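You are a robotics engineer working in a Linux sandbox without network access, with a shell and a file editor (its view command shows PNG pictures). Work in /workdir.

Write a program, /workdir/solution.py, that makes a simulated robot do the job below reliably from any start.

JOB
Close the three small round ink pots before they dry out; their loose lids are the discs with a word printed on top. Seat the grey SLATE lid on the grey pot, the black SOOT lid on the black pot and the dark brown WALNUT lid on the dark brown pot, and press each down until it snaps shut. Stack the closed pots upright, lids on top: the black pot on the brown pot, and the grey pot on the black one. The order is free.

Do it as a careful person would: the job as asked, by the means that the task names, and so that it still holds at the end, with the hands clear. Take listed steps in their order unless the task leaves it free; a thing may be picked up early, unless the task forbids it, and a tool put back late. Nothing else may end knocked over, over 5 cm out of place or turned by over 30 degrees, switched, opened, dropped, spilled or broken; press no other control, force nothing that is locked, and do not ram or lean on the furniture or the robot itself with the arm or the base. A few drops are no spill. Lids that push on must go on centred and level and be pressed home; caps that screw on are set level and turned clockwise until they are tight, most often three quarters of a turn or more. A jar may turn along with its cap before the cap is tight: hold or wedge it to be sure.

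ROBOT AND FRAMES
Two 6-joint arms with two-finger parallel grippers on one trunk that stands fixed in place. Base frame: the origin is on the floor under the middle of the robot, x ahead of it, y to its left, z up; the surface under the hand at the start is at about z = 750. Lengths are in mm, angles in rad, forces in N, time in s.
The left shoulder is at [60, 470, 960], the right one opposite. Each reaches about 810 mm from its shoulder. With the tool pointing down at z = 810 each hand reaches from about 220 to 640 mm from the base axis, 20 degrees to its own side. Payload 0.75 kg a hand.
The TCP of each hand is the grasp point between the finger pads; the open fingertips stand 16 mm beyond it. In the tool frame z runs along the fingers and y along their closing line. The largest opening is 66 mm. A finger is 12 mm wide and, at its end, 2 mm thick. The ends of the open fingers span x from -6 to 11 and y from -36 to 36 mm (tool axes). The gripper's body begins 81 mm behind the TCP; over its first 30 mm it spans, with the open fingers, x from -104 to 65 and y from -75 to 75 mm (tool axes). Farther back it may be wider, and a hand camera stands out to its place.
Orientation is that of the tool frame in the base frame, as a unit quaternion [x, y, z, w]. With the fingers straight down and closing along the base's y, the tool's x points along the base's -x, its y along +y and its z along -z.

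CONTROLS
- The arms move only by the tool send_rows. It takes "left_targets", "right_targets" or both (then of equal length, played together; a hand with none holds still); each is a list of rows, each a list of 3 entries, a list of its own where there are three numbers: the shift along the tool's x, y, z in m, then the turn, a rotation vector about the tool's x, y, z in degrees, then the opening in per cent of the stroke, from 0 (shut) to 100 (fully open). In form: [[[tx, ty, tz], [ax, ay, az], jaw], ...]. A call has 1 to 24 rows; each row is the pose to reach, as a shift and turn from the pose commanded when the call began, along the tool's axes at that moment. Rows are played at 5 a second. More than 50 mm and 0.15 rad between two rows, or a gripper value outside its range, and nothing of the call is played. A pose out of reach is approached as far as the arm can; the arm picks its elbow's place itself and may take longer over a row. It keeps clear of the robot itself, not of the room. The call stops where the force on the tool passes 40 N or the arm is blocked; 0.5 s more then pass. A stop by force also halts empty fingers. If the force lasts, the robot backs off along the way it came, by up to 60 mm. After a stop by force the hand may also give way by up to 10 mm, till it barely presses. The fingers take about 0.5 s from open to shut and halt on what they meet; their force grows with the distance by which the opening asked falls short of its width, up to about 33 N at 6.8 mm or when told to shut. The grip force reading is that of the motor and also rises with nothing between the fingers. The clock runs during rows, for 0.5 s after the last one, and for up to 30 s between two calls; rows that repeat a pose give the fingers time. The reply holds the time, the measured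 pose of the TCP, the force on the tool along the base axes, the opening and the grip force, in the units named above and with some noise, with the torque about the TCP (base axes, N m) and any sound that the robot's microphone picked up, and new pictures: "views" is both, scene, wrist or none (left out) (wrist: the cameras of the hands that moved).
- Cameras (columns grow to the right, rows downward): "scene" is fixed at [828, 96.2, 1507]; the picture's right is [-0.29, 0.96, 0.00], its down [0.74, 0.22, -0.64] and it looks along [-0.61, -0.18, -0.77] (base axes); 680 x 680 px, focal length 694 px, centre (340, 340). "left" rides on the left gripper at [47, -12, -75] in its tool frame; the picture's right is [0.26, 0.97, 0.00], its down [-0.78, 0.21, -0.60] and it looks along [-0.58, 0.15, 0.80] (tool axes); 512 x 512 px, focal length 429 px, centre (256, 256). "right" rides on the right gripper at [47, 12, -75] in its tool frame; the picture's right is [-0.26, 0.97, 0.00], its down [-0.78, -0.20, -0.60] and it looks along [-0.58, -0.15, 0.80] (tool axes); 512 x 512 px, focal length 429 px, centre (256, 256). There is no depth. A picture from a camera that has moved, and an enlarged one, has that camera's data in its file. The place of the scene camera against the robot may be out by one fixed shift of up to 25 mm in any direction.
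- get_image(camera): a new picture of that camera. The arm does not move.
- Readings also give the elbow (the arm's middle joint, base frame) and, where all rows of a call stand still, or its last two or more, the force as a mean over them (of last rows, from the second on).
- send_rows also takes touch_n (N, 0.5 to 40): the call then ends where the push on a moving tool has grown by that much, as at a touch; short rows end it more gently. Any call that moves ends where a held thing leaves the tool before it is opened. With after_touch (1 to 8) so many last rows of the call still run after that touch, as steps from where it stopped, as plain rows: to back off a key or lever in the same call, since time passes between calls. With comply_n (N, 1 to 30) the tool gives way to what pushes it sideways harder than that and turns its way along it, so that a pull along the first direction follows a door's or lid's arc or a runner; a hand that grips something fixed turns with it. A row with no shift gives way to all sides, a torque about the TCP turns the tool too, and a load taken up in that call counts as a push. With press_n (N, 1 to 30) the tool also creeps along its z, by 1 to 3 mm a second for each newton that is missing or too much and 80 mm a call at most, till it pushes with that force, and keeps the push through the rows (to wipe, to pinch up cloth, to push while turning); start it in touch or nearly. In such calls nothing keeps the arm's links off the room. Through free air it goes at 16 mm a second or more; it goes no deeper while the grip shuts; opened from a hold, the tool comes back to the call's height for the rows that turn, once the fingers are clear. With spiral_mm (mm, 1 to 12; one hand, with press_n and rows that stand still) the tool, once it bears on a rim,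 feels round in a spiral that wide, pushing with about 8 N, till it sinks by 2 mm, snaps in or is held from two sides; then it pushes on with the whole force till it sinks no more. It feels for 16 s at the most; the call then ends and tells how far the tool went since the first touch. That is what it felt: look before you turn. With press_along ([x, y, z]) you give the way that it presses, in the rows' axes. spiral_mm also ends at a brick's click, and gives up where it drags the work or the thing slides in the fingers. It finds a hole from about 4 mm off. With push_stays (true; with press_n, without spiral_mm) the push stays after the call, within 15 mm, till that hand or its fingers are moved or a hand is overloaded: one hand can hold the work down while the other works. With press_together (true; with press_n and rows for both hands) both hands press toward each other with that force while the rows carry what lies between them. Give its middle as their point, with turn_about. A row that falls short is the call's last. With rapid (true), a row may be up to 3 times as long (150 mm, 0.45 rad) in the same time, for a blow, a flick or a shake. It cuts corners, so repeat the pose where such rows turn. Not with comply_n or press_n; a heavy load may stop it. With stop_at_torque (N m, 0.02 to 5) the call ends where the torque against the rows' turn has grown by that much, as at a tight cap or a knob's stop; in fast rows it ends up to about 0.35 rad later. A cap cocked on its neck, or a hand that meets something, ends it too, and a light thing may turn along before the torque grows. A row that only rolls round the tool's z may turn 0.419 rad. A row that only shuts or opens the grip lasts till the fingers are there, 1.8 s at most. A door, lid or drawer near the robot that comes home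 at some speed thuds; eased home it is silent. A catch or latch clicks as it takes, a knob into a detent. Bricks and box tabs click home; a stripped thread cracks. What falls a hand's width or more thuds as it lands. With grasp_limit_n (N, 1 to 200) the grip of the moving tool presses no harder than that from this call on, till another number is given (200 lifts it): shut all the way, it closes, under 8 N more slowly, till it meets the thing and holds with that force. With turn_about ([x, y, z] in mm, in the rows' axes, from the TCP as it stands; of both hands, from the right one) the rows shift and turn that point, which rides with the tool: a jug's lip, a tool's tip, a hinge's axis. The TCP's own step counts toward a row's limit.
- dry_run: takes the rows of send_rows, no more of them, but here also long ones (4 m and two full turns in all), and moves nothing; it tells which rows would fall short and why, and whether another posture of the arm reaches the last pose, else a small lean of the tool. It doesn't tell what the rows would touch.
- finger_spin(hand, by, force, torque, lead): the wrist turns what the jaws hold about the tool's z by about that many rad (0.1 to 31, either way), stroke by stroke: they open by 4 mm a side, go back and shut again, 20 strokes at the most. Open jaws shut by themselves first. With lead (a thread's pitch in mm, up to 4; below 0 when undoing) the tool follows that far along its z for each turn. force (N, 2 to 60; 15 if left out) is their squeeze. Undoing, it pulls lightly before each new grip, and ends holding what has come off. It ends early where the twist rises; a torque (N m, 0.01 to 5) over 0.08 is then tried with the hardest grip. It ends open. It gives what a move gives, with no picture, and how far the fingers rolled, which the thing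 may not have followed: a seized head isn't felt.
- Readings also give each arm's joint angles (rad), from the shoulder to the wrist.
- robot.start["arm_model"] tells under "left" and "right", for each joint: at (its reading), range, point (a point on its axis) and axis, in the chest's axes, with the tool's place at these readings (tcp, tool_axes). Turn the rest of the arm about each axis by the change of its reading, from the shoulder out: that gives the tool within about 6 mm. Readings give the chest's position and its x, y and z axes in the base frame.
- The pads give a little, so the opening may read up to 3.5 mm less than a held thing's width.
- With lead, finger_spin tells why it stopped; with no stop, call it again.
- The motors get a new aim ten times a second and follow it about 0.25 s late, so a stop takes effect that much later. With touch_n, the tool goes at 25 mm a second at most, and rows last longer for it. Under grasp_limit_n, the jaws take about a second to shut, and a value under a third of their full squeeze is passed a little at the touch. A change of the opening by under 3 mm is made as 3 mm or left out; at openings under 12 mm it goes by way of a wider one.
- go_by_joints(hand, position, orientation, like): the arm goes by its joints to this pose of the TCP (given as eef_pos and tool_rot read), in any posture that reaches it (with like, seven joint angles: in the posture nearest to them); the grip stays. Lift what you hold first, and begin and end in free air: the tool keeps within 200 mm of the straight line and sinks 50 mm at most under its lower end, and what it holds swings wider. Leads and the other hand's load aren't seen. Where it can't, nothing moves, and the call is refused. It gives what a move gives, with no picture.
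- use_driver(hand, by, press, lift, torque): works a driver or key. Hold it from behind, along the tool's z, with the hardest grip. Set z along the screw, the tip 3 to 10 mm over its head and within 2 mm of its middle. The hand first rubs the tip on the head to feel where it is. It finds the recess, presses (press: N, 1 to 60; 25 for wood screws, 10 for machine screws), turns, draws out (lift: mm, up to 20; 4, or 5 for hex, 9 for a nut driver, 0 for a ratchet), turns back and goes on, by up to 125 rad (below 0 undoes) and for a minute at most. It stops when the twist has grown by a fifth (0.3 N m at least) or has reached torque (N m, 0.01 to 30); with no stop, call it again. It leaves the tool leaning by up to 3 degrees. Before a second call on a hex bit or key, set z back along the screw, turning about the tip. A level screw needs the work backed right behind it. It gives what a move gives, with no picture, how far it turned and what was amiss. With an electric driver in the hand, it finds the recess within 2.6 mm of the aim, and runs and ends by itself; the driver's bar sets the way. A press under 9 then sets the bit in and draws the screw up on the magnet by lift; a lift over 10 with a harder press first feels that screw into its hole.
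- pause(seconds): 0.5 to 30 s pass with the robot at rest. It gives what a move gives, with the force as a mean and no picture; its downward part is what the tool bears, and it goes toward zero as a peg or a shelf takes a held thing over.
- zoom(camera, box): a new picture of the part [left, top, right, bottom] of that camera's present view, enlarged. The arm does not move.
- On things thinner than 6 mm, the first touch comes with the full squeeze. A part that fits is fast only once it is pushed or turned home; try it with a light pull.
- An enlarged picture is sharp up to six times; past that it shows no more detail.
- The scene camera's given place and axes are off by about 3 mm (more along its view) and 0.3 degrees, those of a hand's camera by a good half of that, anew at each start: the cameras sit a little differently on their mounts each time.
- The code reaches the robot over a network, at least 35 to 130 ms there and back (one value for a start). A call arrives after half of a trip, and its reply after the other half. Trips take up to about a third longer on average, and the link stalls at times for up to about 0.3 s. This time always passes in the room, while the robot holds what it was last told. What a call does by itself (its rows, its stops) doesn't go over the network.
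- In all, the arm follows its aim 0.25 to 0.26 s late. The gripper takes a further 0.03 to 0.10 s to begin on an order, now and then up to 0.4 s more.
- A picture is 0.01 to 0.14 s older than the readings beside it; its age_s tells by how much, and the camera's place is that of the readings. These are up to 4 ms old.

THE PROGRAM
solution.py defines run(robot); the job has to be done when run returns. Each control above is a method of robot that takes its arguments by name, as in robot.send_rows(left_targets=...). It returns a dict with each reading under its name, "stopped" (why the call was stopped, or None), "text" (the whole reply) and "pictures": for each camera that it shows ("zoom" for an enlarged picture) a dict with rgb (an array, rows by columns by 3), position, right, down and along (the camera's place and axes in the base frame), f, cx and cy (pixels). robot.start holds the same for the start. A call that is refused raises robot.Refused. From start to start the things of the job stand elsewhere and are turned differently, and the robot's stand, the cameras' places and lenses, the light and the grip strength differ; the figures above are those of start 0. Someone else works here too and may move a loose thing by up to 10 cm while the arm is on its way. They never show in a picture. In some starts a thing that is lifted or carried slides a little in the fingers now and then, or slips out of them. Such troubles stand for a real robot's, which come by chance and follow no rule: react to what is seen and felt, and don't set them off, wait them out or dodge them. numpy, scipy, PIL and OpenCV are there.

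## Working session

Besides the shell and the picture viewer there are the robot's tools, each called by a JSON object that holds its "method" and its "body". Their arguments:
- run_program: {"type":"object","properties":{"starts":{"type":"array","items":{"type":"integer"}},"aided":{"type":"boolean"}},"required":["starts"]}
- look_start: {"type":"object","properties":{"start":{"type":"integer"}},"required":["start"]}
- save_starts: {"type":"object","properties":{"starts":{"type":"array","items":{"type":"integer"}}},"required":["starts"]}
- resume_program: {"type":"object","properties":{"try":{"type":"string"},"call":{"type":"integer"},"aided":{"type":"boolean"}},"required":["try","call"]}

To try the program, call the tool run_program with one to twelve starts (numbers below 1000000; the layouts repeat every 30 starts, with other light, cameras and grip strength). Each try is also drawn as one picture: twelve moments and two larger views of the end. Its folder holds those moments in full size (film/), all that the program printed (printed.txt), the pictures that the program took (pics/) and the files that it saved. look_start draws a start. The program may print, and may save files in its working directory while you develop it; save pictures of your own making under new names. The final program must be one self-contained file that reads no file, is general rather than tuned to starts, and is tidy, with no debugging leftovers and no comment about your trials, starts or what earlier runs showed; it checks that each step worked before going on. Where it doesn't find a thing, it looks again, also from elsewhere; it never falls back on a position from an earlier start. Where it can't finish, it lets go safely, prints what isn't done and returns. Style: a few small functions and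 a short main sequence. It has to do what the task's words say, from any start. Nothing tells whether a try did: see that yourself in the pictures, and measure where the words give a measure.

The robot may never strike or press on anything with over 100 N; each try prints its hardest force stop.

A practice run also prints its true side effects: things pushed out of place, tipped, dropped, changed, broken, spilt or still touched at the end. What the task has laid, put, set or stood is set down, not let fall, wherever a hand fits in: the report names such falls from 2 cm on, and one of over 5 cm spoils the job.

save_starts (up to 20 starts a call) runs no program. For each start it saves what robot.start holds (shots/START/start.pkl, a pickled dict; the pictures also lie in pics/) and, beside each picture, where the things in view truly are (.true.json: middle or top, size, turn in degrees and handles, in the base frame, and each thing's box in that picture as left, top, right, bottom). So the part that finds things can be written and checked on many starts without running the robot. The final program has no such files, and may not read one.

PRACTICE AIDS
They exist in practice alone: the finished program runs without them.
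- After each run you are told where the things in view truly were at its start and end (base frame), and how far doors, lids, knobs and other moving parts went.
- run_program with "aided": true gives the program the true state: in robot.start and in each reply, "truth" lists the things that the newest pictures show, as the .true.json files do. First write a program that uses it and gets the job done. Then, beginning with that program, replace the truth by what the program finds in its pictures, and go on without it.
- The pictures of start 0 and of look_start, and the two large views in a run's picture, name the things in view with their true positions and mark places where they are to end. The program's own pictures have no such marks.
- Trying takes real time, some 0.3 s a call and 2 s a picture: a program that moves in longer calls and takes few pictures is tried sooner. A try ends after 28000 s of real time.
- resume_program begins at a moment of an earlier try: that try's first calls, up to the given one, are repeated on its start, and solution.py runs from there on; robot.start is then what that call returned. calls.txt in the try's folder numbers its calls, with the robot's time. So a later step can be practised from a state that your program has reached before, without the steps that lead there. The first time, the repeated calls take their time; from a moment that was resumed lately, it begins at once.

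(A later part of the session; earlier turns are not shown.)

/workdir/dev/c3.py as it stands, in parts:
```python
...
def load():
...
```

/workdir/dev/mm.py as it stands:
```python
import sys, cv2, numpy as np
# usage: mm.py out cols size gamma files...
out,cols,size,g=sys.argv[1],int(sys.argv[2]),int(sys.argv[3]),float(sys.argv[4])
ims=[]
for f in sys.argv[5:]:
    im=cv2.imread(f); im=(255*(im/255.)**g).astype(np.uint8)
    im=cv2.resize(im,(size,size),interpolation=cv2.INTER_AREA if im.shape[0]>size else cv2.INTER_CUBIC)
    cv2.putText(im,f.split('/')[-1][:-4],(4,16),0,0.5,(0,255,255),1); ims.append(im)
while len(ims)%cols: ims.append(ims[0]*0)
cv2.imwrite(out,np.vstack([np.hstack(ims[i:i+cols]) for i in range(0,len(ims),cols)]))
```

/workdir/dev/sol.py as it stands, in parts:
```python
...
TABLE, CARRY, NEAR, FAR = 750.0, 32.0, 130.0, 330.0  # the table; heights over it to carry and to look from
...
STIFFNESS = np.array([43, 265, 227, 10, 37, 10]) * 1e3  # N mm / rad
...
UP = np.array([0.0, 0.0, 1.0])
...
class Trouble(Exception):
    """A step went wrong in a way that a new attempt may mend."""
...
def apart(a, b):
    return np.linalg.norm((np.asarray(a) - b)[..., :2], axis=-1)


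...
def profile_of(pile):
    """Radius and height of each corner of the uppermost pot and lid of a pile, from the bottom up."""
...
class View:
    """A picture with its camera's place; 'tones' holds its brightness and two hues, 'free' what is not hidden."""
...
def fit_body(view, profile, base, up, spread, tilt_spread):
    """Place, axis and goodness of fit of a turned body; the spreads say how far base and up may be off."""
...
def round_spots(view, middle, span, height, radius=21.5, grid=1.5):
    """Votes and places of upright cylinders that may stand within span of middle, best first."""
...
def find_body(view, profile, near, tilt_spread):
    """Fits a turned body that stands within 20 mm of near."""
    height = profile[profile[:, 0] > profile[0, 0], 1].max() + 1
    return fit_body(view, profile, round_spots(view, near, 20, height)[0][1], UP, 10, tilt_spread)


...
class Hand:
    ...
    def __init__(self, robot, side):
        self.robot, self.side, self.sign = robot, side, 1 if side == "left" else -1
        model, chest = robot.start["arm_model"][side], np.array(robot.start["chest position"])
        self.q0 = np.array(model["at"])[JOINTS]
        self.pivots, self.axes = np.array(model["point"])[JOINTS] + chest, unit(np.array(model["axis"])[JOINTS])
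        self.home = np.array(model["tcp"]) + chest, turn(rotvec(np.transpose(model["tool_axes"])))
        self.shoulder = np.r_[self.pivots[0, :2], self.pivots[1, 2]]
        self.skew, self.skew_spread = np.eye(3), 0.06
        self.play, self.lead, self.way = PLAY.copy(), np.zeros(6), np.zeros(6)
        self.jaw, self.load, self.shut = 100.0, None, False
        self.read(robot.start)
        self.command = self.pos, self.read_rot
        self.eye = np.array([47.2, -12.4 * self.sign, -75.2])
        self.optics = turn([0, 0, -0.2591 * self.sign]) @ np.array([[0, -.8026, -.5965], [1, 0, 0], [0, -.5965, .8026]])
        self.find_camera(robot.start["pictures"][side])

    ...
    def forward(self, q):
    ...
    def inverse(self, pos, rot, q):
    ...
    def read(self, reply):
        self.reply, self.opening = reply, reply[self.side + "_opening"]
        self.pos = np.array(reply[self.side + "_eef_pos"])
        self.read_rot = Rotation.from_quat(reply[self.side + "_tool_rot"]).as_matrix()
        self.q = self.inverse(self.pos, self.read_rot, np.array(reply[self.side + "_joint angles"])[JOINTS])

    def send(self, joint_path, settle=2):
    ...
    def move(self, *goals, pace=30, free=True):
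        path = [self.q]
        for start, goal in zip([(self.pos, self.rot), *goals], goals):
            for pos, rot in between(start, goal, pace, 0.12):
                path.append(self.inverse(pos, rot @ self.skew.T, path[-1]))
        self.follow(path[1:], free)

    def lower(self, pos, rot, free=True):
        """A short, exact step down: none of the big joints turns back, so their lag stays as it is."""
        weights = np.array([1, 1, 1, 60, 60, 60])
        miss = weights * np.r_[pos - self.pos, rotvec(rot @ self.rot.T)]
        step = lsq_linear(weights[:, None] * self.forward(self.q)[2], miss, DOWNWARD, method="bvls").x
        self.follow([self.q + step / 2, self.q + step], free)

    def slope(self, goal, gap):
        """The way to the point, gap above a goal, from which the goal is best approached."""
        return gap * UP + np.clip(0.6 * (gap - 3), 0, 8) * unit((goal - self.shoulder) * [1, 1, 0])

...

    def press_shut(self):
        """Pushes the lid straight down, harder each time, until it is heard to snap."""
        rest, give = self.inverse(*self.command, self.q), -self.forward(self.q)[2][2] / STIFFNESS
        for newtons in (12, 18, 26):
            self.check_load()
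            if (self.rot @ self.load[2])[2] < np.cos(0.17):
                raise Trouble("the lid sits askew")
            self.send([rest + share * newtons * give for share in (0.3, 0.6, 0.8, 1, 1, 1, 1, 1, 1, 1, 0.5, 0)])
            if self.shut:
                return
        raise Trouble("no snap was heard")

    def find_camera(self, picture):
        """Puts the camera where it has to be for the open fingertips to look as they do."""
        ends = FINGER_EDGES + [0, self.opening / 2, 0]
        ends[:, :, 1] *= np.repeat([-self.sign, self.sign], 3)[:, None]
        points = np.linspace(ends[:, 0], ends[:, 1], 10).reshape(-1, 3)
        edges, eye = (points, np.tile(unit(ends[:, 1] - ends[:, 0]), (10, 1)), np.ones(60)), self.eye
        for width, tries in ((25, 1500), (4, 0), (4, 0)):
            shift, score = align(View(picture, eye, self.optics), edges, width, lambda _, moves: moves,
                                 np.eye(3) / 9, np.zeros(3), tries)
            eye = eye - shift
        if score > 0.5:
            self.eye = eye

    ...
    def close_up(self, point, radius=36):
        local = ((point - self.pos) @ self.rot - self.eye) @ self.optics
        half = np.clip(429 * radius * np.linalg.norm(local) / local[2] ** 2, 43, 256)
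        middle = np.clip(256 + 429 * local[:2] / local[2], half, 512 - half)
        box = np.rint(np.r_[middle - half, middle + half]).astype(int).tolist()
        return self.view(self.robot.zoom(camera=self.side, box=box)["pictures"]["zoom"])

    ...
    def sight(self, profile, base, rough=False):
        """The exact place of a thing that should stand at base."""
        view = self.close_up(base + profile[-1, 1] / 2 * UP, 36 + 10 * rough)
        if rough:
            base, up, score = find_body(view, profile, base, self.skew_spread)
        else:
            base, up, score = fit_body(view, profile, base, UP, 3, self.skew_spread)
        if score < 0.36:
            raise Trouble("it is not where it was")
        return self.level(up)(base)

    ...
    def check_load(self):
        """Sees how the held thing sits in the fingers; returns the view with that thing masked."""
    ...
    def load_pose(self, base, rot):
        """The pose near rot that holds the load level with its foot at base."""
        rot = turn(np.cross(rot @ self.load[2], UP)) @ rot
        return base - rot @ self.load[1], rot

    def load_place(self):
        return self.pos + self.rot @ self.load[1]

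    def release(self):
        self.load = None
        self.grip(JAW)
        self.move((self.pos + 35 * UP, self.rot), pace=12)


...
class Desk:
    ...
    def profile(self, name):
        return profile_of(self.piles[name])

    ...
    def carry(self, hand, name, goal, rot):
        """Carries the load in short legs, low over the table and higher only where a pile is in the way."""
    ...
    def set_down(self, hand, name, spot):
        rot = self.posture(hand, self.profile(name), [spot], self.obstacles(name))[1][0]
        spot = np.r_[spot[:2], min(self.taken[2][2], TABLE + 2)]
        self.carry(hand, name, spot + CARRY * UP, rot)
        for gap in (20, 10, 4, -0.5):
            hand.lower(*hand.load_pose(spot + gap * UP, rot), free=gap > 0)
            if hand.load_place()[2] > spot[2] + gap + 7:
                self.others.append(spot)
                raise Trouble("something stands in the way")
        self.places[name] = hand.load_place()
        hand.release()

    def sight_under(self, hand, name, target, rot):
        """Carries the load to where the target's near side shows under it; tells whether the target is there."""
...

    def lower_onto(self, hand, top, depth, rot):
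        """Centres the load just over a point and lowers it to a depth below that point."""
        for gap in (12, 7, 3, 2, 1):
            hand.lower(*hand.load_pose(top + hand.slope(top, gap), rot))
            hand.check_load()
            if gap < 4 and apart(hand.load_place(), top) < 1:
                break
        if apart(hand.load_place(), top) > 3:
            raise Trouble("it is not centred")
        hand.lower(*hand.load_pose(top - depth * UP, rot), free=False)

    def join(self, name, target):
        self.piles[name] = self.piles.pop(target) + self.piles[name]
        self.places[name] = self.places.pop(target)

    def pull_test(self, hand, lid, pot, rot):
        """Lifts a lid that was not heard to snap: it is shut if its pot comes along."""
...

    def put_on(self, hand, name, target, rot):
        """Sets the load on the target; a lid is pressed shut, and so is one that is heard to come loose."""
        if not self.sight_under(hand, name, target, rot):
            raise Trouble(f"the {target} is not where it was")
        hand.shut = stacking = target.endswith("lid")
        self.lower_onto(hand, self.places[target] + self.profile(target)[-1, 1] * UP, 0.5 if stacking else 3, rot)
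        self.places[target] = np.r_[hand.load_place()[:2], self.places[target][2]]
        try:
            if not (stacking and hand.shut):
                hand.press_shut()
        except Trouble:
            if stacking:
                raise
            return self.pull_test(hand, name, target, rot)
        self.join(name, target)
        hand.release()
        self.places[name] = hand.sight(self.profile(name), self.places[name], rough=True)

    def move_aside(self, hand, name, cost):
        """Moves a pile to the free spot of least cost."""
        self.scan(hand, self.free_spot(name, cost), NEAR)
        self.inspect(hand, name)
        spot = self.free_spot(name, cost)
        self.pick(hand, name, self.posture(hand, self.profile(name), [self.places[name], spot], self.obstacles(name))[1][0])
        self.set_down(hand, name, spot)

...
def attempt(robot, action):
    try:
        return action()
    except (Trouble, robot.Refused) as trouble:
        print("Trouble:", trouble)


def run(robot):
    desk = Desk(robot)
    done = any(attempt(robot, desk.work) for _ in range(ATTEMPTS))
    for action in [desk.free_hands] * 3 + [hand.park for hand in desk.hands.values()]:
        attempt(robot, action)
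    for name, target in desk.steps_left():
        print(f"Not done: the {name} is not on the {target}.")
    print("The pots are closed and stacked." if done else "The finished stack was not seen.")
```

```bash
cd /workdir; grep -n "TROUBLE\|=====\|MOVED" runs/021_start28/log.txt; awk '/PUT_ON/{c++} c>=4' runs/021_start28/log.txt | cut -c1-230 | head -120
```

```text
2:   0.0 #0 =====TRANSFER walnut lid walnut pot
73:  61.9 #47 =====TRANSFER soot lid soot pot
152: 135.4 #103 =====TRANSFER slate lid slate pot
216: 182.2 #144 =====TRANSFER soot lid walnut lid
277: 222.4 #184 =====TRANSFER slate lid soot lid
342: 267.2 #226 TROUBLE in sight : it is not where it was
 206.4 #169 PUT_ON right soot lid walnut lid
 206.4 #169 SIGHT_UNDER right soot lid walnut lid
 206.4 #169 CARRY right soot lid [518.5 -15.  785.1]
 208.2 #170   move right [511.1 -53.1 809.2] err [1.2 1.5 3.4] q5 1.00 F [-19. -18.   2.] open 42.60 ([511.0, -48.0], [798.0, 805.0], 1) ([508.0, -19.0], [761.0, 768.0], 0)
 210.0 #171   move right [517.8 -15.6 812.3] err [ 0.9 -0.8  0.1] q5 1.16 F [-23. -23.   1.] open 42.60 ([517.0, -13.0], [797.0, 805.0], 1) ([508.0, -19.0], [761.0, 768.0], 0)
 210.0 #172    fit check_load h20 [519.4 -15.9 785.3] d [-0.1 -0.   0.1] tilt [-0.2 -0.1] score 0.72
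 210.0 #172    load [ 7.5 -0.2 26.1] [-17.5   0.3] open 42.60
 210.0 #172    fit sight_under h18 [511.3 -22.1 750.6] d [-0. -0.  0.] tilt [-0.  0.] score 0.73
 211.7 #173   lower right [514.6 -18.8 807.3] err [1.4 2.  0.8] rot [-0.3  0.2 -0.1] F [-2. -2.  3.] ([515.0, -13.0], [793.0, 801.0], 1) ([508.0, -19.0], [761.0, 768.0], 0)
 211.7 #174    fit check_load h20 [516.5 -16.5 781. ] d [-0. -0.  0.] tilt [0.2 0.5] score 0.78
 211.7 #174    load [ 7.5 -0.2 26. ] [-17.6   0.3] open 42.60
 213.3 #175   lower right [512.4 -20.9 802.3] err [-2.1  0.4 -4.3] rot [-1.5  1.9  0.4] F [-24. -22.   1.] ([508.0, -17.0], [781.0, 792.0], 3) ([508.0, -19.0], [761.0, 768.0], 0)
 213.3 #176    fit check_load h20 [510.  -20.7 770.9] d [-0. -0.  0.] tilt [1.9 1.6] score 0.75
 213.3 #176    load [ 7.6 -0.2 26. ] [-17.7   0.4] open 42.60
 214.9 #177   lower right [510.7 -22.6 798.2] err [ 0.1  1.4 -2.2] rot [-1.5  1.8  0.3] F [-16. -14.   2.] ([509.0, -18.0], [780.0, 790.0], 3) ([508.0, -19.0], [760.0, 768.0], 1)
 214.9 #178    fit check_load h20 [510.6 -21.4 768.9] d [ 0.  0. -0.] tilt [1.8 1.5] score 0.76
 214.9 #178    load [ 7.6 -0.2 26. ] [-17.6   0.4] open 42.60
 216.7 #179   lower right [510.7 -22.6 797.2] err [ 0.3  1.  -1.1] rot [-1.7  1.7  0.2] F [2. 2. 3.] ([509.0, -19.0], [780.0, 790.0], 3) ([508.0, -19.0], [760.0, 768.0], 0)
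 216.7 #180    fit check_load h20 [510.8 -21.9 769. ] d [ 0. -0.  0.] tilt [1.6 1.7] score 0.78
 216.7 #180    load [ 7.6 -0.2 26. ] [-17.6   0.5] open 42.60
 218.4 #181   lower right [510.8 -22.6 794.7] err [ 2.5 -0.7  1.3] rot [-1.5  1.9 -0.3] F [-22. -21.   2.] ([511.0, -20.0], [780.0, 790.0], 3) ([508.0, -20.0], [761.0, 768.0], 0)
 220.8 #182   grip 56.00 55.70 0.10
 222.4 #183   move right [513.8 -23.1 831. ] err [ 2.5  0.9 -1.8] q5 1.25 F [-2. -1. -8.] open 55.70 ([512.0, -20.0], [781.0, 788.0], 0) ([508.0, -20.0], [761.0, 768.0], 0)
 222.4 #184    fit sight h38 [515.2 -23.  750.1] d [ 0.8  0.4 -0.5] tilt [-0.5 -0. ] score 0.69
 222.4 #184 FREE_HANDS
 222.4 #184 =====TRANSFER slate lid soot lid
 222.4 #184 FIND slate lid soot lid
 222.4 #184  posture left cost 251.70 lean 43.54 swing [ 0. 40.] rho [797. 671.]
 222.4 #184  posture right cost 1.14 lean 18.33 swing [0. 0.] rho [501. 637.]
 222.4 #184 INSPECT right slate lid
 222.4 #184 SCAN right [ 484.7 -204.   750.6] 130.00
 225.5 #185   move right [ 427.  -218.3  896. ] err [ 1.3 -0.8  4.7] q5 1.19 F [14. 11. -2.] open 55.70
 225.5 #187    id [ 490.7 -202.5  750. ] ['slate pot', 'slate lid'] [ 485.3 -203.   750.9] [ 0.2 -0.3] merit 1.33 ([483.0, -202.0], [759.0, 766.0], 0)
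 225.5 #188    id [ 462.2 -306.   750. ] none
 225.5 #188 INSPECT right soot lid
 225.5 #188 SCAN right [514.6 -23.1 750.1] 130.00
 229.0 #189   move right [453.3 -56.5 896.2] err [-1.2 -3.8  1.8] q5 1.50 F [-20. -21.  -4.] open 55.70
 229.0 #191    id [519.1 -20.1 750. ] ['walnut pot', 'walnut lid', 'soot pot', 'soot lid'] [515.3 -22.5 751.9] [-0.2  0.3] merit 1.44 ([512.0, -20.0], [781.0, 788.0], 0)
 229.0 #191  posture right cost 1.17 lean 18.33 swing [0. 0.] rho [502. 638.]
 229.0 #191 HOVER right soot lid
 231.6 #192   move right [519.5 -17.  827.1] err [-0.8  0.6  1.3] q5 1.17 F [1. 2. 6.] open 55.70
 231.6 #193    fit sight h38 [514.7 -23.4 750.3] d [-0.  -0.2 -1.5] tilt [0.2 0.3] score 0.80
 231.6 #193 PICK right slate lid
 231.6 #193 HOVER right slate lid
 234.8 #194   move right [ 491.5 -200.2  804.7] err [-0.5 -0.2 -0.8] q5 0.64 F [2. 3. 6.] open 55.70
 234.8 #195    fit sight h16 [ 485.7 -204.6  749.7] d [ 1.4  0.7 -1.3] tilt [ 0.1 -0.1] score 0.67
 236.5 #196   lower right [ 490.2 -201.9  787.4] err [-0.6  0.5  0.8] rot [ 0.3 -0.1 -0.1] F [2. 2. 5.]
 236.5 #197    fit sight h16 [ 485.6 -205.   749.4] d [-0.1 -0.3 -0.3] tilt [-0.4  0.2] score 0.58
 238.2 #198   lower right [ 486.8 -204.   781.1] err [ 0.  -0.5 -0.8] rot [-0.3  0.2 -0.1] F [3. 1. 6.]
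 238.2 #199    fit sight h16 [ 485.3 -204.9  749.5] d [ 0.  -0.   0.1] tilt [-0.1  0. ] score 0.64
 239.8 #200   lower right [ 484.2 -205.6  776.2] err [0.9 0.1 1.3] rot [-0.2  0.2 -0.1] F [3. 1. 6.]
 239.8 #201    fit sight h16 [ 485.3 -204.9  749.5] d [ 0.1 -0.1  0. ] tilt [-0.1 -0. ] score 0.66
 241.3 #202   lower right [ 484.2 -205.6  773.2] err [-1.4 -0.3 -1.2] rot [-0.  -0.  -0.2] F [ 1. -0.  6.]
 241.3 #203    fit sight h16 [ 485.2 -205.1  749.6] d [-0.1 -0.1  0.1] tilt [-0.  0.] score 0.66
 243.1 #204   grip 0 40.60 33.10
 244.9 #205   move right [ 482.5 -205.9  804. ] err [-0.5 -0.4 -0.4] q5 0.60 F [  3.   2. -10.] open 40.60
 244.9 #206    fit check_load h16 [ 484.4 -204.9  781.3] d [0.3 0.1 0. ] tilt [-0.4 -0.2] score 0.75
 244.9 #206    load [ 4.5 -0.1 22. ] [-17.9  -0.1] open 40.60
 244.9 #206 PUT_ON right slate lid soot lid
 244.9 #206 SIGHT_UNDER right slate lid soot lid
 244.9 #206 CARRY right slate lid [522.1 -15.9 804.8]
 246.8 #207   move right [ 489.9 -168.6  804.3] err [-0.4 -1.7 -2. ] q5 0.69 F [-13. -10.   2.] open 40.60 ([490.0, -166.0], [789.0, 797.0], 1) ([512.0, -20.0], [781.0, 788.0], 0)
 248.4 #208   move right [ 497.4 -130.9  804.3] err [-0.2  0.4  1.5] q5 0.76 F [-14. -11.   2.] open 40.60 ([497.0, -126.0], [792.0, 800.0], 0) ([512.0, -20.0], [781.0, 788.0], 0)
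 250.0 #209   move right [505.  -93.1 820.9] err [0.1 0.5 0.1] q5 0.89 F [-16. -14.   1.] open 40.60 ([505.0, -88.0], [807.0, 815.0], 1) ([512.0, -20.0], [781.0, 788.0], 0)
 251.6 #210   move right [512.5 -55.4 820.9] err [1.2 0.  1. ] q5 1.01 F [-19. -18.   1.] open 40.60 ([513.0, -51.0], [808.0, 816.0], 1) ([512.0, -20.0], [781.0, 788.0], 0)
 253.4 #211   move right [520.1 -17.7 827.2] err [ 0.9 -0.  -0.2] q5 1.20 F [-24. -23.   1.] open 40.60 ([521.0, -13.0], [813.0, 821.0], 1) ([512.0, -20.0], [781.0, 788.0], 0)
 253.4 #212    fit check_load h16 [522.9 -16.2 804.9] d [-0.1 -0.2  0.2] tilt [-0.4  0.4] score 0.75
 253.4 #212    load [ 4.6 -0.1 21.8] [-17.9   0.1] open 40.60
 253.4 #212    fit sight_under h38 [515.  -22.9 750.2] d [ 0.1  0.  -0.1] tilt [ 0.  -0.1] score 0.70
 255.2 #213   lower right [517.1 -20.8 821.9] err [3.4 3.6 4.9] rot [-0.2 -0.  -0.1] F [6. 7. 5.] ([520.0, -12.0], [813.0, 821.0], 1) ([512.0, -20.0], [781.0, 788.0], 0)
 255.2 #214    fit check_load h16 [522.3 -15.7 804.7] d [ 0. -0.  0.] tilt [-0.   0.3] score 0.75
 255.2 #214    load [ 4.6 -0.1 21.8] [-17.9   0.2] open 40.60
 256.8 #215   lower right [515.  -22.9 816.9] err [1.2 2.3 0.4] rot [-0.9  1.2  0.2] F [3. 5. 2.] ([516.0, -16.0], [802.0, 812.0], 2) ([512.0, -20.0], [781.0, 788.0], 0)
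 256.8 #216    fit check_load h16 [517.5 -19.3 795.1] d [-0.  0. -0.] tilt [1.2 1. ] score 0.78
 256.8 #216    load [ 4.6 -0.1 21.8] [-18.    0.1] open 40.60
 258.8 #217   lower right [513.3 -24.6 812.9] err [ 1.3 -0.9 -1.8] rot [-1.9  1.7  0.2] F [8. 6. 4.] ([514.0, -21.0], [796.0, 806.0], 3) ([512.0, -20.0], [780.0, 788.0], 1)
 258.8 #218    fit check_load h16 [515.7 -24.5 788.8] d [-0.   0.1 -0.1] tilt [2.  1.7] score 0.83
 258.8 #218    load [ 4.6 -0.  21.9] [-18.   -0.2] open 40.60
 260.4 #219   lower right [513.2 -24.6 812. ] err [ 0.6 -1.1 -0.8] rot [-1.9  2.   0.2] F [-21. -22.   1.] ([514.0, -21.0], [796.0, 806.0], 3) ([512.0, -20.0], [780.0, 788.0], 0)
 260.4 #220    fit check_load h16 [514.9 -24.8 788.9] d [-0. -0.  0.] tilt [1.9 2. ] score 0.83
 260.4 #220    load [ 4.6 -0.1 21.8] [-18.   -0.1] open 40.60
 262.1 #221 TEXT ['heard: pop, pop'] None
 262.1 #221   lower right [513.2 -24.6 811. ] err [ 1.3  0.4 -0.7] rot [-1.6  1.8  0.2] F [9. 8. 4.] ([514.0, -20.0], [795.0, 805.0], 3) ([513.0, -19.0], [779.0, 788.0], 1)
 262.1 #222    fit check_load h16 [515.7 -23.1 788. ] d [ 0.  0. -0.] tilt [1.8 1.6] score 0.83
 262.1 #222    load [ 4.6 -0.1 21.9] [-18.   -0.1] open 40.60
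 263.8 #223 TEXT ['heard: snap, snap'] None
 263.8 #223   lower right [513.2 -24.6 809.5] err [1.  0.8 0.7] rot [-1.6  1.8  0.1] F [-4. -4.  4.] ([514.0, -19.0], [795.0, 805.0], 3) ([512.0, -19.0], [779.0, 788.0], 2)
 265.6 #224   grip 56.00 55.70 0.00
 267.2 #225   move right [513.1 -23.7 844.4] err [-1.6  2.1 -1.1] q5 1.28 F [11. 11. -6.] open 55.70 ([514.0, -19.0], [796.0, 803.0], 0) ([512.0, -19.0], [780.0, 787.0], 0)
 267.2 #226    fit sight h54 [538.6 -12.7 747.2] d [ 5.2  2.5 -3. ] tilt [0.5 0.6] score 0.16
 267.2 #226 TROUBLE in sight : it is not where it was
 267.2 #226 FREE_HANDS
 267.2 #226 FIND slate lid
 267.2 #226 INSPECT right slate lid
 267.2 #226 SCAN right [515.4 -22.7 750.2] 130.00
 269.2 #227   move right [451.3 -58.6 896.2] err [1.7 0.2 3.2] q5 1.43 F [22. 22.  0.] open 55.70
 269.2 #229    id [519.9 -18.2 750. ] ['walnut pot', 'walnut lid', 'soot pot', 'soot lid', 'slate pot', 'slate lid'] [516.6 -20.4 751.7] [-0.  -0.2] merit 1.45 ([514.0, -19.0], [796.0, 803.0], 0)
 269.2 #229 FREE_HANDS
 269.2 #229 FREE_HANDS
 269.2 #229 FREE_HANDS
 273.1 #230   move right [ 300. -430.  980.] err [ 1.2  1.5 -2.5] q5 1.30 F [12.  3.  0.] open 55.70
 273.1 #230 END cpu 56.98
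```

```bash
cd /workdir; cat > dev/jl.py <<'E'
import sys,pickle,numpy as np
np.set_printoptions(precision=1,suppress=True,linewidth=200)
J=pickle.load(open(sys.argv[1]+'/joints.pkl','rb')); a,b=int(sys.argv[2]),int(sys.argv[3])
for j in J:
    if a<=j['call']<=b and len(j['path']):
        print(j['call'],j['ctx'][-1],'dcmd',1e3*(j['path'][-1]-j['c0']),'dq',1e3*(j['q']-j['q0']),'lag',1e3*(j['path'][-1]-j['q']),'F',np.round(j['F']))
print(J[-2]['play']*1e3, J[-2]['q'])
E
python3 dev/jl.py runs/021_start28 168 182; python3 dev/jl.py runs/021_start28 209 224
```

```text
168 move dcmd [   0.4 -100.5  -21.1   -6.5   67.5    5.5] dq [ -0.3 -60.5  -3.7  -4.7  64.9   2.9] lag [ -0.  -35.8  -6.   -6.7  -2.2   5.3] F [ 2.  2. -8.]
170 move dcmd [  35.2  167.8 -252.5   24.   137.9  -11.9] dq [  34.7  132.  -270.    13.8  151.5   -2.3] lag [  0.4   0.   11.5   3.6 -15.9  -4.3] F [-19. -18.   2.]
171 move dcmd [  35.8  168.4 -335.4  -11.9  165.9   16.1] dq [  34.9  167.5 -329.8   -7.7  160.7   10.8] lag [  1.3   1.    5.9  -0.7 -10.7   1. ] F [-23. -23.   1.]
173 lower dcmd [ 1.   0.3 23.3  7.1  0.  -8.9] dq [ 2.9  0.4 12.1 -1.3 -3.6  1. ] lag [-0.6  0.9 17.2  7.7 -7.  -8.9] F [-2. -2.  3.]
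175 lower dcmd [-3.1  0.2 18.3  5.1  0.  -6.4] dq [ -1.1   9.   11.   10.5  13.6 -11.6] lag [ -2.6  -7.9  24.4   2.3 -20.6  -3.7] F [-24. -22.   1.]
177 lower dcmd [-1.8  0.1  0.2 -9.   0.  10.7] dq [ -1.1  -1.1   9.3  -0.5 -10.1   0.4] lag [ -3.2  -6.6  15.3  -6.2 -10.5   6.7] F [-16. -14.   2.]
179 lower dcmd [-1.5  0.  -0.  -0.1  0.   1. ] dq [ 0.6  1.1 -2.8 -4.4  3.3  2.7] lag [ -5.3  -7.7  18.2  -1.9 -13.9   5. ] F [2. 2. 3.]
181 lower dcmd [-1.4  0.   5.3  7.7 -4.7  0.2] dq [-5.9  4.  -7.6  4.8  4.   3.8] lag [ -0.9 -11.7  31.    0.9 -22.6   1.4] F [-22. -21.   2.]
[[ -2.1 -38.2  10.    0.6 -14.1  -4.6]
 [  2.    0.9  21.7   2.2 -13.    1.9]] [0.8 0.8 0.8 0.  1.4 0. ]
209 move dcmd [  43.    72.1 -199.4   -4.8  129.7    9. ] dq [  43.8   74.9 -201.5   -5.4  130.1    9.9] lag [ 0.9  5.2 -2.9 -3.9  0.8  0.5] F [-16. -14.   1.]
210 move dcmd [  38.5  118.5 -232.4   -1.2  112.8    0.5] dq [  37.5  123.9 -243.    -2.3  121.     1.1] lag [ 1.9 -0.3  7.7 -2.9 -7.4 -0.1] F [-19. -18.   1.]
211 move dcmd [  36.1  169.6 -354.3    0.   181.6   -1.3] dq [  37.3  178.3 -367.4   -7.8  188.7    4. ] lag [  0.7  -9.   20.9   5.  -14.5  -5.4] F [-24. -23.   1.]
213 lower dcmd [-4.7  0.2  5.4  8.   0.  -5.8] dq [-1.2  2.5 -4.5  7.8  3.5 -2.9] lag [ -2.9 -11.3  30.8   5.2 -18.1  -8.3] F [6. 7. 5.]
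215 lower dcmd [-2.1  0.2 29.7  5.8  0.  -5.8] dq [-1.6 -0.5 29.1  8.5 -5.3 -7.9] lag [ -3.3 -10.6  31.4   2.5 -12.8  -6.2] F [3. 5. 2.]
217 lower dcmd [-0.5  0.1 14.4 -5.9  0.   1.2] dq [-2.1 -3.2 24.3 -5.8 -3.4 -2.2] lag [-1.8 -7.2 21.6  2.4 -9.4 -2.8] F [8. 6. 4.]
219 lower dcmd [ 6.   0.  -0.  -2.2 -4.6  7. ] dq [ 1.7 -0.9  0.9 -3.7  3.2  2.7] lag [  2.6  -6.3  20.7   3.8 -17.3   1.5] F [-21. -22.   1.]
221 lower dcmd [ 1.6  0.   2.2  1.3 -8.7  3.1] dq [ -0.1   1.8   0.8   3.8 -10.2  -1.3] lag [  4.3  -8.1  22.2   1.3 -15.8   5.9] F [9. 8. 4.]
223 lower dcmd [ 1.7  0.   3.  -2.3 -1.7  4.2] dq [ 0.9  0.4 -0.4 -0.5 -0.1  2.9] lag [  5.   -8.5  25.6  -0.5 -17.3   7.2] F [-4. -4.  4.]
[[ -2.1 -38.2  10.    0.6 -14.1  -4.6]
 [  2.    0.9  21.7   2.2 -13.    1.9]] [0.8 0.8 0.8 0.  1.4 0. ]
```

```bash
cd /workdir; python3 dev/mm.py /tmp/m.png 3 400 1.0 runs/021_start28/f184_sight.jpg runs/021_start28/f226_sight.jpg runs/021_start28/f229_id.jpg
```

```text
(no output)
```

View /tmp/m.png

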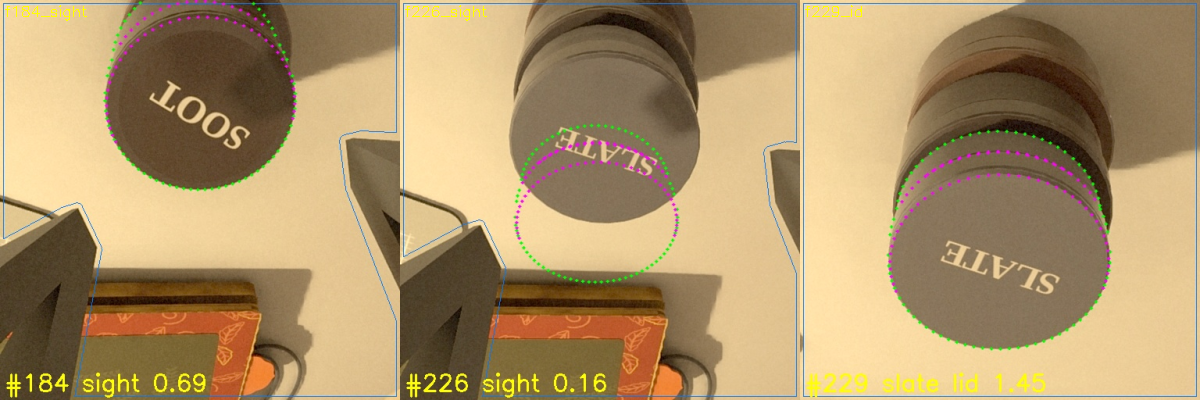

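```bash
cd /workdir; cp solution.py dev/stub.py; cat > solution.py <<'E'
import numpy as np
from scipy.spatial.transform import Rotation as R
np.set_printoptions(precision=1,suppress=True,linewidth=200)
def run(robot):
    s=robot.start
    p0=np.array(s['right_eef_pos']); R0=R.from_quat(s['right_tool_rot']); q0=np.array(s['right_joint angles'])
    out=[]
    def go(tag,d,n=4):
        r=robot.send_rows(right_targets=[[(R0.inv().apply(d)/1000).tolist(),[0,0,0],0]]*n)
        out.append('%s dp %s rot %s dq %s F %s'%(tag,np.array(r['right_eef_pos'])-p0,np.degrees((R.from_quat(r['right_tool_rot'])*R0.inv()).as_rotvec()),(1e3*(np.array(r['right_joint angles'])-q0))[[0,1,3,4,5,6]],np.round(r['right_ft_force'])))
    for i in range(4): go('still',np.zeros(3))
    for i in range(3):
        r=robot.pause(seconds=2); out.append('pause dq %s F %s'%((1e3*(np.array(r['right_joint angles'])-q0))[[0,1,3,4,5,6]],np.round(r['right_ft_force'])))
    for i in range(10): go('down1',np.array([0,0,-1.]))
    for i in range(4): go('still',np.zeros(3))
    open('exp.txt','w').write('\n'.join(out)+'\n')
E
```

```text
(no output)
```

{"method": "resume_program", "body": {"try": "021_start28", "call": 171}}

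```text
start 28: the program ran to its end; ended at 243 s after 21 calls; force stops 0; side effects: ink pot/cap is still touched; picture: runs/022_start28/film.png
truly, at the start (base frame, mm): walnut ink pot middle [509.0, -18.0, 758.0], turned -78.0 degrees; soot ink pot middle [503.0, -85.0, 759.0], turned 30.0 degrees; slate ink pot middle [483.0, -201.0, 757.0], turned 174.0 degrees; walnut ink pot lid middle [410.0, 90.0, 753.0], turned -90.0 degrees; soot ink pot lid middle [410.0, -50.0, 753.0], turned -90.0 degrees; slate ink pot lid middle [410.0, -190.0, 753.0], turned -90.0 degrees; washi tape roll middle [460.0, -310.0, 757.0], turned -90.0 degrees; chipboard card middle [645.0, 245.0, 750.0], turned -87.0 degrees; album tie middle [693.0, 131.0, 752.0]; journal card middle [685.0, 29.0, 766.0], turned 114.0 degrees; red album page middle [694.0, 13.0, 766.0], turned to 180.5 degrees (shut 0.0, open 180.0); album tie middle [712.0, 123.0, 752.0]; album cover middle [692.0, 13.0, 756.0], turned to 180.5 degrees (shut 0.0, open 180.0); chipboard tag middle [635.0, 380.0, 750.0], turned -2.0 degrees; album tie middle [709.0, -257.0, 753.0]; chipboard card middle [740.0, 250.0, 750.0], turned -94.0 degrees
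truly, at the end (base frame, mm): walnut ink pot middle [508.0, -19.0, 758.0], turned -77.0 degrees; soot ink pot middle [517.0, -11.0, 782.0], turned 33.0 degrees; walnut ink pot lid middle [508.0, -19.0, 764.0], turned -103.0 degrees; soot ink pot lid middle [517.0, -11.0, 790.0], turned -96.0 degrees; journal card middle [685.0, 29.0, 766.0], turned 114.0 degrees; red album page middle [694.0, 13.0, 766.0], turned to 180.5 degrees (shut 0.0, open 180.0); album cover middle [692.0, 13.0, 756.0], turned to 180.5 degrees (shut 0.0, open 180.0); album tie middle [693.0, 131.0, 752.0]; album tie middle [712.0, 123.0, 752.0]; paper bag album middle [756.0, -130.0, 767.0], turned -66.0 degrees; chipboard card middle [645.0, 245.0, 750.0], turned -87.0 degrees; washi tape roll middle [460.0, -310.0, 757.0], turned -90.0 degrees; chipboard card middle [740.0, 250.0, 750.0], turned -94.0 degrees; grid craft mat middle [759.0, -279.0, 751.0], turned -90.0 degrees; torn blotted tag middle [628.0, 515.0, 750.0], turned -76.0 degrees; chipboard tag middle [635.0, 380.0, 750.0], turned -2.0 degrees
truly, parts that move: red album page turns from 0 (shut) to 180 (open) degrees: 180.5 at the start, 180.5 to 180.5 on the way, 180.5 at the end; album cover turns from 0 (shut) to 180 (open) degrees: 180.5 at the start, 180.5 to 180.5 on the way, 180.5 at the end; striped album page turns from 0 (shut) to 180 (open) degrees: -0 at the start, -0 to -0 on the way, -0 at the end; olive album page turns from 0 (shut) to 180 (open) degrees: -0 at the start, -0 to -0 on the way, -0 at the end; brown album page turns from 0 (shut) to 180 (open) degrees: -0 at the start, -0 to -0 on the way, -0 at the end
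```

```bash
cd /workdir; cp dev/stub.py solution.py; cat runs/022_start28/exp.txt
```

```text
still dp [ 0.   0.2 -0.1] rot [0. 0. 0.] dq [2. 0. 0. 0. 0. 0.] F [-24. -23.   2.]
still dp [ 0.   0.4 -0.1] rot [0. 0. 0.] dq [ 2.  2. -1.  0.  0.  0.] F [-21. -21.   2.]
still dp [ 0.   0.5 -0.1] rot [0. 0. 0.] dq [ 2.  2. -3.  0.  0.  0.] F [-20. -19.   2.]
still dp [-0.1  0.2 -0.2] rot [-0.1 -0.  -0. ] dq [ 2.  2. -3.  0.  2.  0.] F [-18. -17.   1.]
pause dq [ 2.  4. -5.  0.  2.  0.] F [-15. -15.   2.]
pause dq [ 2.  4. -7.  0.  2.  0.] F [-13. -11.   1.]
pause dq [ 2.  5. -7.  0.  2.  0.] F [-11. -11.   2.]
down1 dp [ 0.1  1.4 -2.2] rot [-0.1  0.   0. ] dq [  2.  14. -21.   0.   9.   0.] F [-16. -16.   2.]
down1 dp [ 0.1  1.5 -2.3] rot [-0.1  0.   0. ] dq [  2.  16. -22.   0.   9.   0.] F [-15. -15.   2.]
down1 dp [ 0.1  1.5 -2.5] rot [-0.1  0.   0. ] dq [  2.  16. -22.   0.   9.   0.] F [-9. -7.  3.]
down1 dp [ 0.   1.1 -5.9] rot [-0.1  0.   0. ] dq [  2.  16. -10.   0.  -2.   0.] F [7. 7. 4.]
down1 dp [-0.1  1.1 -6.3] rot [-0.1  0.   0. ] dq [  2.  16. -10.   0.  -4.   0.] F [-0.  0.  4.]
down1 dp [-0.1  0.9 -6.4] rot [-0.1  0.   0. ] dq [  2.  16. -10.   0.  -4.   0.] F [-2. -1.  4.]
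down1 dp [ 0.2  1.2 -6.7] rot [ 0. -0.  0.] dq [  2.  16. -10.   0.  -7.   0.] F [ 0. -1.  4.]
down1 dp [-0.2  1.4 -7.6] rot [-0.1  0.   0. ] dq [  2.  18. -10.   0.  -7.   0.] F [-10. -10.   4.]
down1 dp [-0.1  1.6 -7.8] rot [ 0. -0.  0.] dq [  4.  18. -10.   0.  -9.   0.] F [-7. -8.  4.]
down1 dp [ -0.3   1.2 -10.8] rot [ 0. -0.  0.] dq [  4.  18.   0.   0. -18.   0.] F [-11. -11.   3.]
still dp [ -0.3   1.2 -11. ] rot [-0.1  0.   0. ] dq [  4.  19.   0.   0. -18.   0.] F [-10.  -9.   2.]
still dp [ -0.4   1.3 -11.2] rot [-0.1  0.   0. ] dq [  4.  19.  -1.   0. -18.   0.] F [-9. -9.  3.]
still dp [ -0.3   1.3 -11.3] rot [-0.1  0.   0. ] dq [  4.  19.  -1.   0. -18.   0.] F [-10.  -8.   2.]
still dp [ -0.4   1.3 -11.5] rot [-0.1  0.   0. ] dq [  4.  19.  -1.   0. -18.   0.] F [-8. -8.  2.]
```

```bash
cd /workdir; cp dev/sol.py dev/sol_v21.py; cat > /tmp/e.py <<'E'
s=open('/workdir/dev/sol.py').read()
def rep(a,b,n=1):
    global s
    assert s.count(a)==n,(a,s.count(a)); s=s.replace(a,b)
def block(a,b,new):
    global s
    i=s.index(a); j=s.index(b,i); s=s[:i]+new+s[j:]
rep('''    height = profile[profile[:, 0] > profile[0, 0], 1].max() + 1
    return fit_body(view, profile, round_spots(view, near, 20, height)[0][1], UP, 10, tilt_spread)
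''','''    foot, shoulder = profile[0, 1], profile[profile[:, 0] > profile[0, 0], 1].max() + 1
    spot = round_spots(view, near + foot * UP, 20, shoulder - foot)[0][1]
    return fit_body(view, profile, spot - foot * UP, UP, 10, tilt_spread)
''')
rep('''        view = self.close_up(base + profile[-1, 1] / 2 * UP, 36 + 10 * rough)
''','''        view = self.close_up(base + profile[[0, -1], 1].mean() * UP, 36 + 10 * rough)
''')
rep('self.jaw, self.load, self.shut = 100.0, None, False','self.jaw, self.load, self.loose_lids = 100.0, None, 0')
rep('''            for sound in re.findall(r"\\b(snap|pop)\\b", self.reply["text"]):
                self.shut = sound == "snap"
''','''            sounds = re.findall(r"\\w+", self.reply["text"])
            self.loose_lids += sounds.count("pop") - sounds.count("snap")
''')
block('    def press_shut(self):','    def find_camera','''    def press_shut(self):
        """Pushes the load straight down, harder each time, until every loose lid has been heard to snap."""
        rest, give = self.inverse(*self.command, self.q), -self.forward(self.q)[2][2] / STIFFNESS
        for newtons in (12, 18, 26):
            if self.loose_lids > 0:
                self.check_load()
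                if self.load_tilt() > 0.17:
                    raise Trouble("the lid sits askew")
                self.send([rest + share * newtons * give for share in (0.3, 0.6, 0.8, 1, 1, 1, 1, 1, 1, 1, 0.5, 0)])
        return self.loose_lids <= 0

''')
rep('''    def release(self):
''','''    def load_tilt(self):
        return apart(self.rot @ self.load[2], 0)

    def release(self):
''')
block('    def lower_onto(self','    def join','''    def lower_onto(self, hand, top, rot):
        """Brings the load centred and level to a hair over a point; where it arrives amiss, it comes down anew."""
        for slack in (1.5, 2, 2.5, 3.5):
            for gap in (12, 7, 3, 1.5, 1, 0.5):
                hand.lower(*hand.load_pose(top + hand.slope(top, gap), rot))
                hand.check_load()
                if hand.load_place()[2] < top[2] + 2 + 20 * hand.load_tilt():
                    break
            if apart(hand.load_place(), top) < slack and hand.load_tilt() < 0.02 * slack:
                return
            hand.move(hand.load_pose(top + hand.slope(top, 17), rot), pace=8)
        raise Trouble("it does not come down centred")

''')
block('    def put_on(self','    def move_aside','''    def put_on(self, hand, name, target, rot):
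        """Sets the load on the target; a lid is pressed shut, and so is one that is heard to come loose."""
        if not self.sight_under(hand, name, target, rot):
            raise Trouble(f"the {target} is not where it was")
        top, closing = self.places[target] + self.profile(target)[-1, 1] * UP, target.endswith("pot")
        hand.loose_lids = int(closing)
        self.lower_onto(hand, top, rot)
        if closing or hand.loose_lids > 0:
            hand.lower(*hand.load_pose(top - 3 * closing * UP, rot), free=False)
            self.places[target] = np.r_[hand.load_place()[:2], self.places[target][2]]
            if not hand.press_shut() and closing:
                return self.pull_test(hand, name, target, rot)
        self.join(name, target)
        hand.release()
        self.places[name] = hand.sight(self.profile(name), self.places[name], rough=True)

''')
rep('for gap in (20, 10, 4, -0.5):','for gap in (20, 10, 4, 1):')
rep('hand.lower(*hand.load_pose(spot + gap * UP, rot), free=gap > 0)','hand.lower(*hand.load_pose(spot + gap * UP, rot))')
open('/workdir/dev/sol.py','w').write(s)
E
python3 /tmp/e.py; cat > /tmp/t.py <<'E'
import sys,glob,pickle,cv2,numpy as np
sys.path.insert(0,'/workdir/dev'); import sol, sol_v21
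np.set_printoptions(precision=1,suppress=True)
for f in sorted(glob.glob('/workdir/runs/0[12]*/data.pkl'))[-5:]:
    for d in pickle.load(open(f,'rb')):
        if d['kind']=='id' and d['match'] is not None and len(d['match'][1])>2: prof=sol.profile_of(d['match'][1]); near=d['near']
        elif d['kind']=='sight' and d['prof'][0,1]>5 and 1: prof=d['prof']; near=d['b0'] if d['fit'][2]>.3 else np.array([515.4,-22.7,750.2])
        else: continue
        p=dict(d['pic']); p['rgb']=cv2.imdecode(p['rgb'],1)
        v=sol.View(p,d['eye'],d['axes']); v.free=cv2.imdecode(d['free'],0)
        a=sol_v21.find_body(v,prof,near,.02); b=sol.find_body(v,prof,near,.02)
        print(f[14:25],d['call'],d['kind'],prof[-1,1],a[0],'%.2f'%a[2],b[0],'%.2f'%b[2])
E
python3 /tmp/t.py
```

```text
015_start6/ 246 sight 37.6 [436.7  82.8 750.4] 0.71 [436.7  82.8 750.4] 0.71
015_start6/ 281 id 37.6 [437.4  82.5 750.9] 0.61 [437.4  82.5 750.9] 0.61
015_start6/ 284 sight 37.6 [436.1  82.7 750.1] 0.75 [436.1  82.7 750.1] 0.75
015_start6/ 316 sight 53.6 [435.5  82.4 750.2] 0.79 [435.5  82.4 750.2] 0.79
015_start6/ 319 id 53.6 [436.5  82.5 751. ] 0.71 [436.5  82.5 751. ] 0.71
021_start28 184 sight 37.6 [515.2 -23.  750.1] 0.69 [515.2 -23.  750.1] 0.69
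021_start28 191 id 37.6 [515.3 -22.5 751.9] 0.60 [515.3 -22.5 751.9] 0.60
021_start28 193 sight 37.6 [514.7 -23.4 750.3] 0.80 [514.7 -23.4 750.3] 0.80
021_start28 226 sight 53.6 [541.1 -12.1 745.4] 0.18 [516.  -21.7 749.7] 0.77
021_start28 229 id 53.6 [516.6 -20.4 751.7] 0.69 [516.6 -20.4 751.7] 0.69
```

```bash
cd /workdir; cat > dev/ed.py <<'E'
P='/workdir/dev/sol.py'
s=open(P).read()
def rep(a,b,n=1):
    global s
    assert s.count(a)==n,(a,s.count(a)); s=s.replace(a,b)
def block(a,b,new):
    global s
    i=s.index(a); j=s.index(b,i) if b else len(s); s=s[:i]+new+s[j:]
def save(): open(P,'w').write(s)
E
cat > /tmp/e.py <<'E'
import sys; sys.path.insert(0,'/workdir/dev')
from ed import *
block('    def press_shut(self):','    def find_camera','''    def press_shut(self):
        """Pushes the load straight down, harder each time; tells whether every loose lid was heard to snap."""
        rest, give = self.inverse(*self.command, self.q), -self.forward(self.q)[2][2] / STIFFNESS
        for newtons in (12, 18, 26):
            if self.loose_lids > 0 and self.check_load() and self.load_tilt() < 0.17:
                self.send([rest + share * newtons * give for share in (0.3, 0.6, 0.8, 1, 1, 1, 1, 1, 1, 1, 0.5, 0)])
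        return self.loose_lids <= 0

''')
rep('''        self.carry(hand, name, spot + CARRY * UP, rot)
''','''        self.carry(hand, name, spot + CARRY * UP, rot)
        hand.loose_lids = 0
''')
rep('''        self.places[name] = hand.load_place()
        hand.release()
''','''        self.places[name] = hand.load_place()
        hand.press_shut()
        hand.release()
''')
rep('''    def release(self):
''','''    def sink(self):
        self.move(self.load_pose(np.r_[self.load_place()[:2], TABLE], self.rot), pace=5, free=False)

    def release(self):
''')
rep('''    for action in [desk.free_hands] * 3 + [hand.park for hand in desk.hands.values()]:
        attempt(robot, action)
''','''    for _ in range(3):
        attempt(robot, desk.free_hands)
    for hand in desk.hands.values():
        for action in [hand.sink, hand.release, hand.park] if hand.load else [hand.park]:
            attempt(robot, action)
''')
save()
E
python3 /tmp/e.py; python3 -c "import ast;ast.parse(open('/workdir/dev/sol.py').read())"; cat solution.py
```

```text
import sys
sys.path.insert(0,'/workdir/dev')
import wrap
def run(robot):
    wrap.main(robot)
```

{"method": "run_program", "body": {"starts": [28], "aided": true}}

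```text
start 28: the program ran to its end; ended at 566 s after 455 calls; force stops 0; side effects: none; picture: runs/023_start28/film.png
truly, at the start (base frame, mm): walnut ink pot middle [509.0, -18.0, 758.0], turned -78.0 degrees; soot ink pot middle [503.0, -85.0, 759.0], turned 30.0 degrees; slate ink pot middle [483.0, -201.0, 757.0], turned 174.0 degrees; walnut ink pot lid middle [410.0, 90.0, 753.0], turned -90.0 degrees; soot ink pot lid middle [410.0, -50.0, 753.0], turned -90.0 degrees; slate ink pot lid middle [410.0, -190.0, 753.0], turned -90.0 degrees; washi tape roll middle [460.0, -310.0, 757.0], turned -90.0 degrees; chipboard card middle [645.0, 245.0, 750.0], turned -87.0 degrees; album tie middle [693.0, 131.0, 752.0]; journal card middle [685.0, 29.0, 766.0], turned 114.0 degrees; red album page middle [694.0, 13.0, 766.0], turned to 180.5 degrees (shut 0.0, open 180.0); album tie middle [712.0, 123.0, 752.0]; album cover middle [692.0, 13.0, 756.0], turned to 180.5 degrees (shut 0.0, open 180.0); chipboard tag middle [635.0, 380.0, 750.0], turned -2.0 degrees; album tie middle [709.0, -257.0, 753.0]; chipboard card middle [740.0, 250.0, 750.0], turned -94.0 degrees
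truly, at the end (base frame, mm): walnut ink pot middle [559.0, 39.0, 758.0], turned -72.0 degrees; soot ink pot middle [560.0, 38.0, 776.0], turned 55.0 degrees; walnut ink pot lid middle [560.0, 39.0, 764.0], turned -123.0 degrees; soot ink pot lid middle [560.0, 38.0, 784.0], turned -74.0 degrees; washi tape roll middle [460.0, -310.0, 757.0], turned -90.0 degrees; rubber stamp middle [625.0, -575.0, 764.0], turned -84.0 degrees
truly, parts that move: red album page turns from 0 (shut) to 180 (open) degrees: 180.5 at the start, 180.5 to 180.5 on the way, 180.5 at the end; album cover turns from 0 (shut) to 180 (open) degrees: 180.5 at the start, 180.5 to 180.5 on the way, 180.5 at the end; striped album page turns from 0 (shut) to 180 (open) degrees: -0 at the start, -0 to -0 on the way, -0 at the end; olive album page turns from 0 (shut) to 180 (open) degrees: -0 at the start, -0 to -0 on the way, -0 at the end; brown album page turns from 0 (shut) to 180 (open) degrees: -0 at the start, -0 to -0 on the way, -0 at the end
Trouble: it is not where it was
Trouble: the walnut pot is not where it was
Trouble: it is not where it was
Trouble: it is not where it was
Trouble: the soot lid has come off
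Trouble: the soot lid is not where it was
Trouble: the soot lid is not where it was
Trouble: the soot lid is not where it was
Trouble: it is not where it was
Trouble: it is not where it was
Trouble: the soot lid is not where it was
Trouble: the soot lid is not where it was
Trouble: the soot lid is not where it was
Trouble: the soot lid is not where it was
Trouble: the soot lid is not where it was
Trouble: the soot lid is not where it was
Trouble: the soot lid is not where it was
Trouble: it is not where it was
Trouble: it is not where it was
Not done: the soot lid is not on the walnut lid.
Not done: the slate lid is not on the soot lid.
The finished stack was not seen.
```

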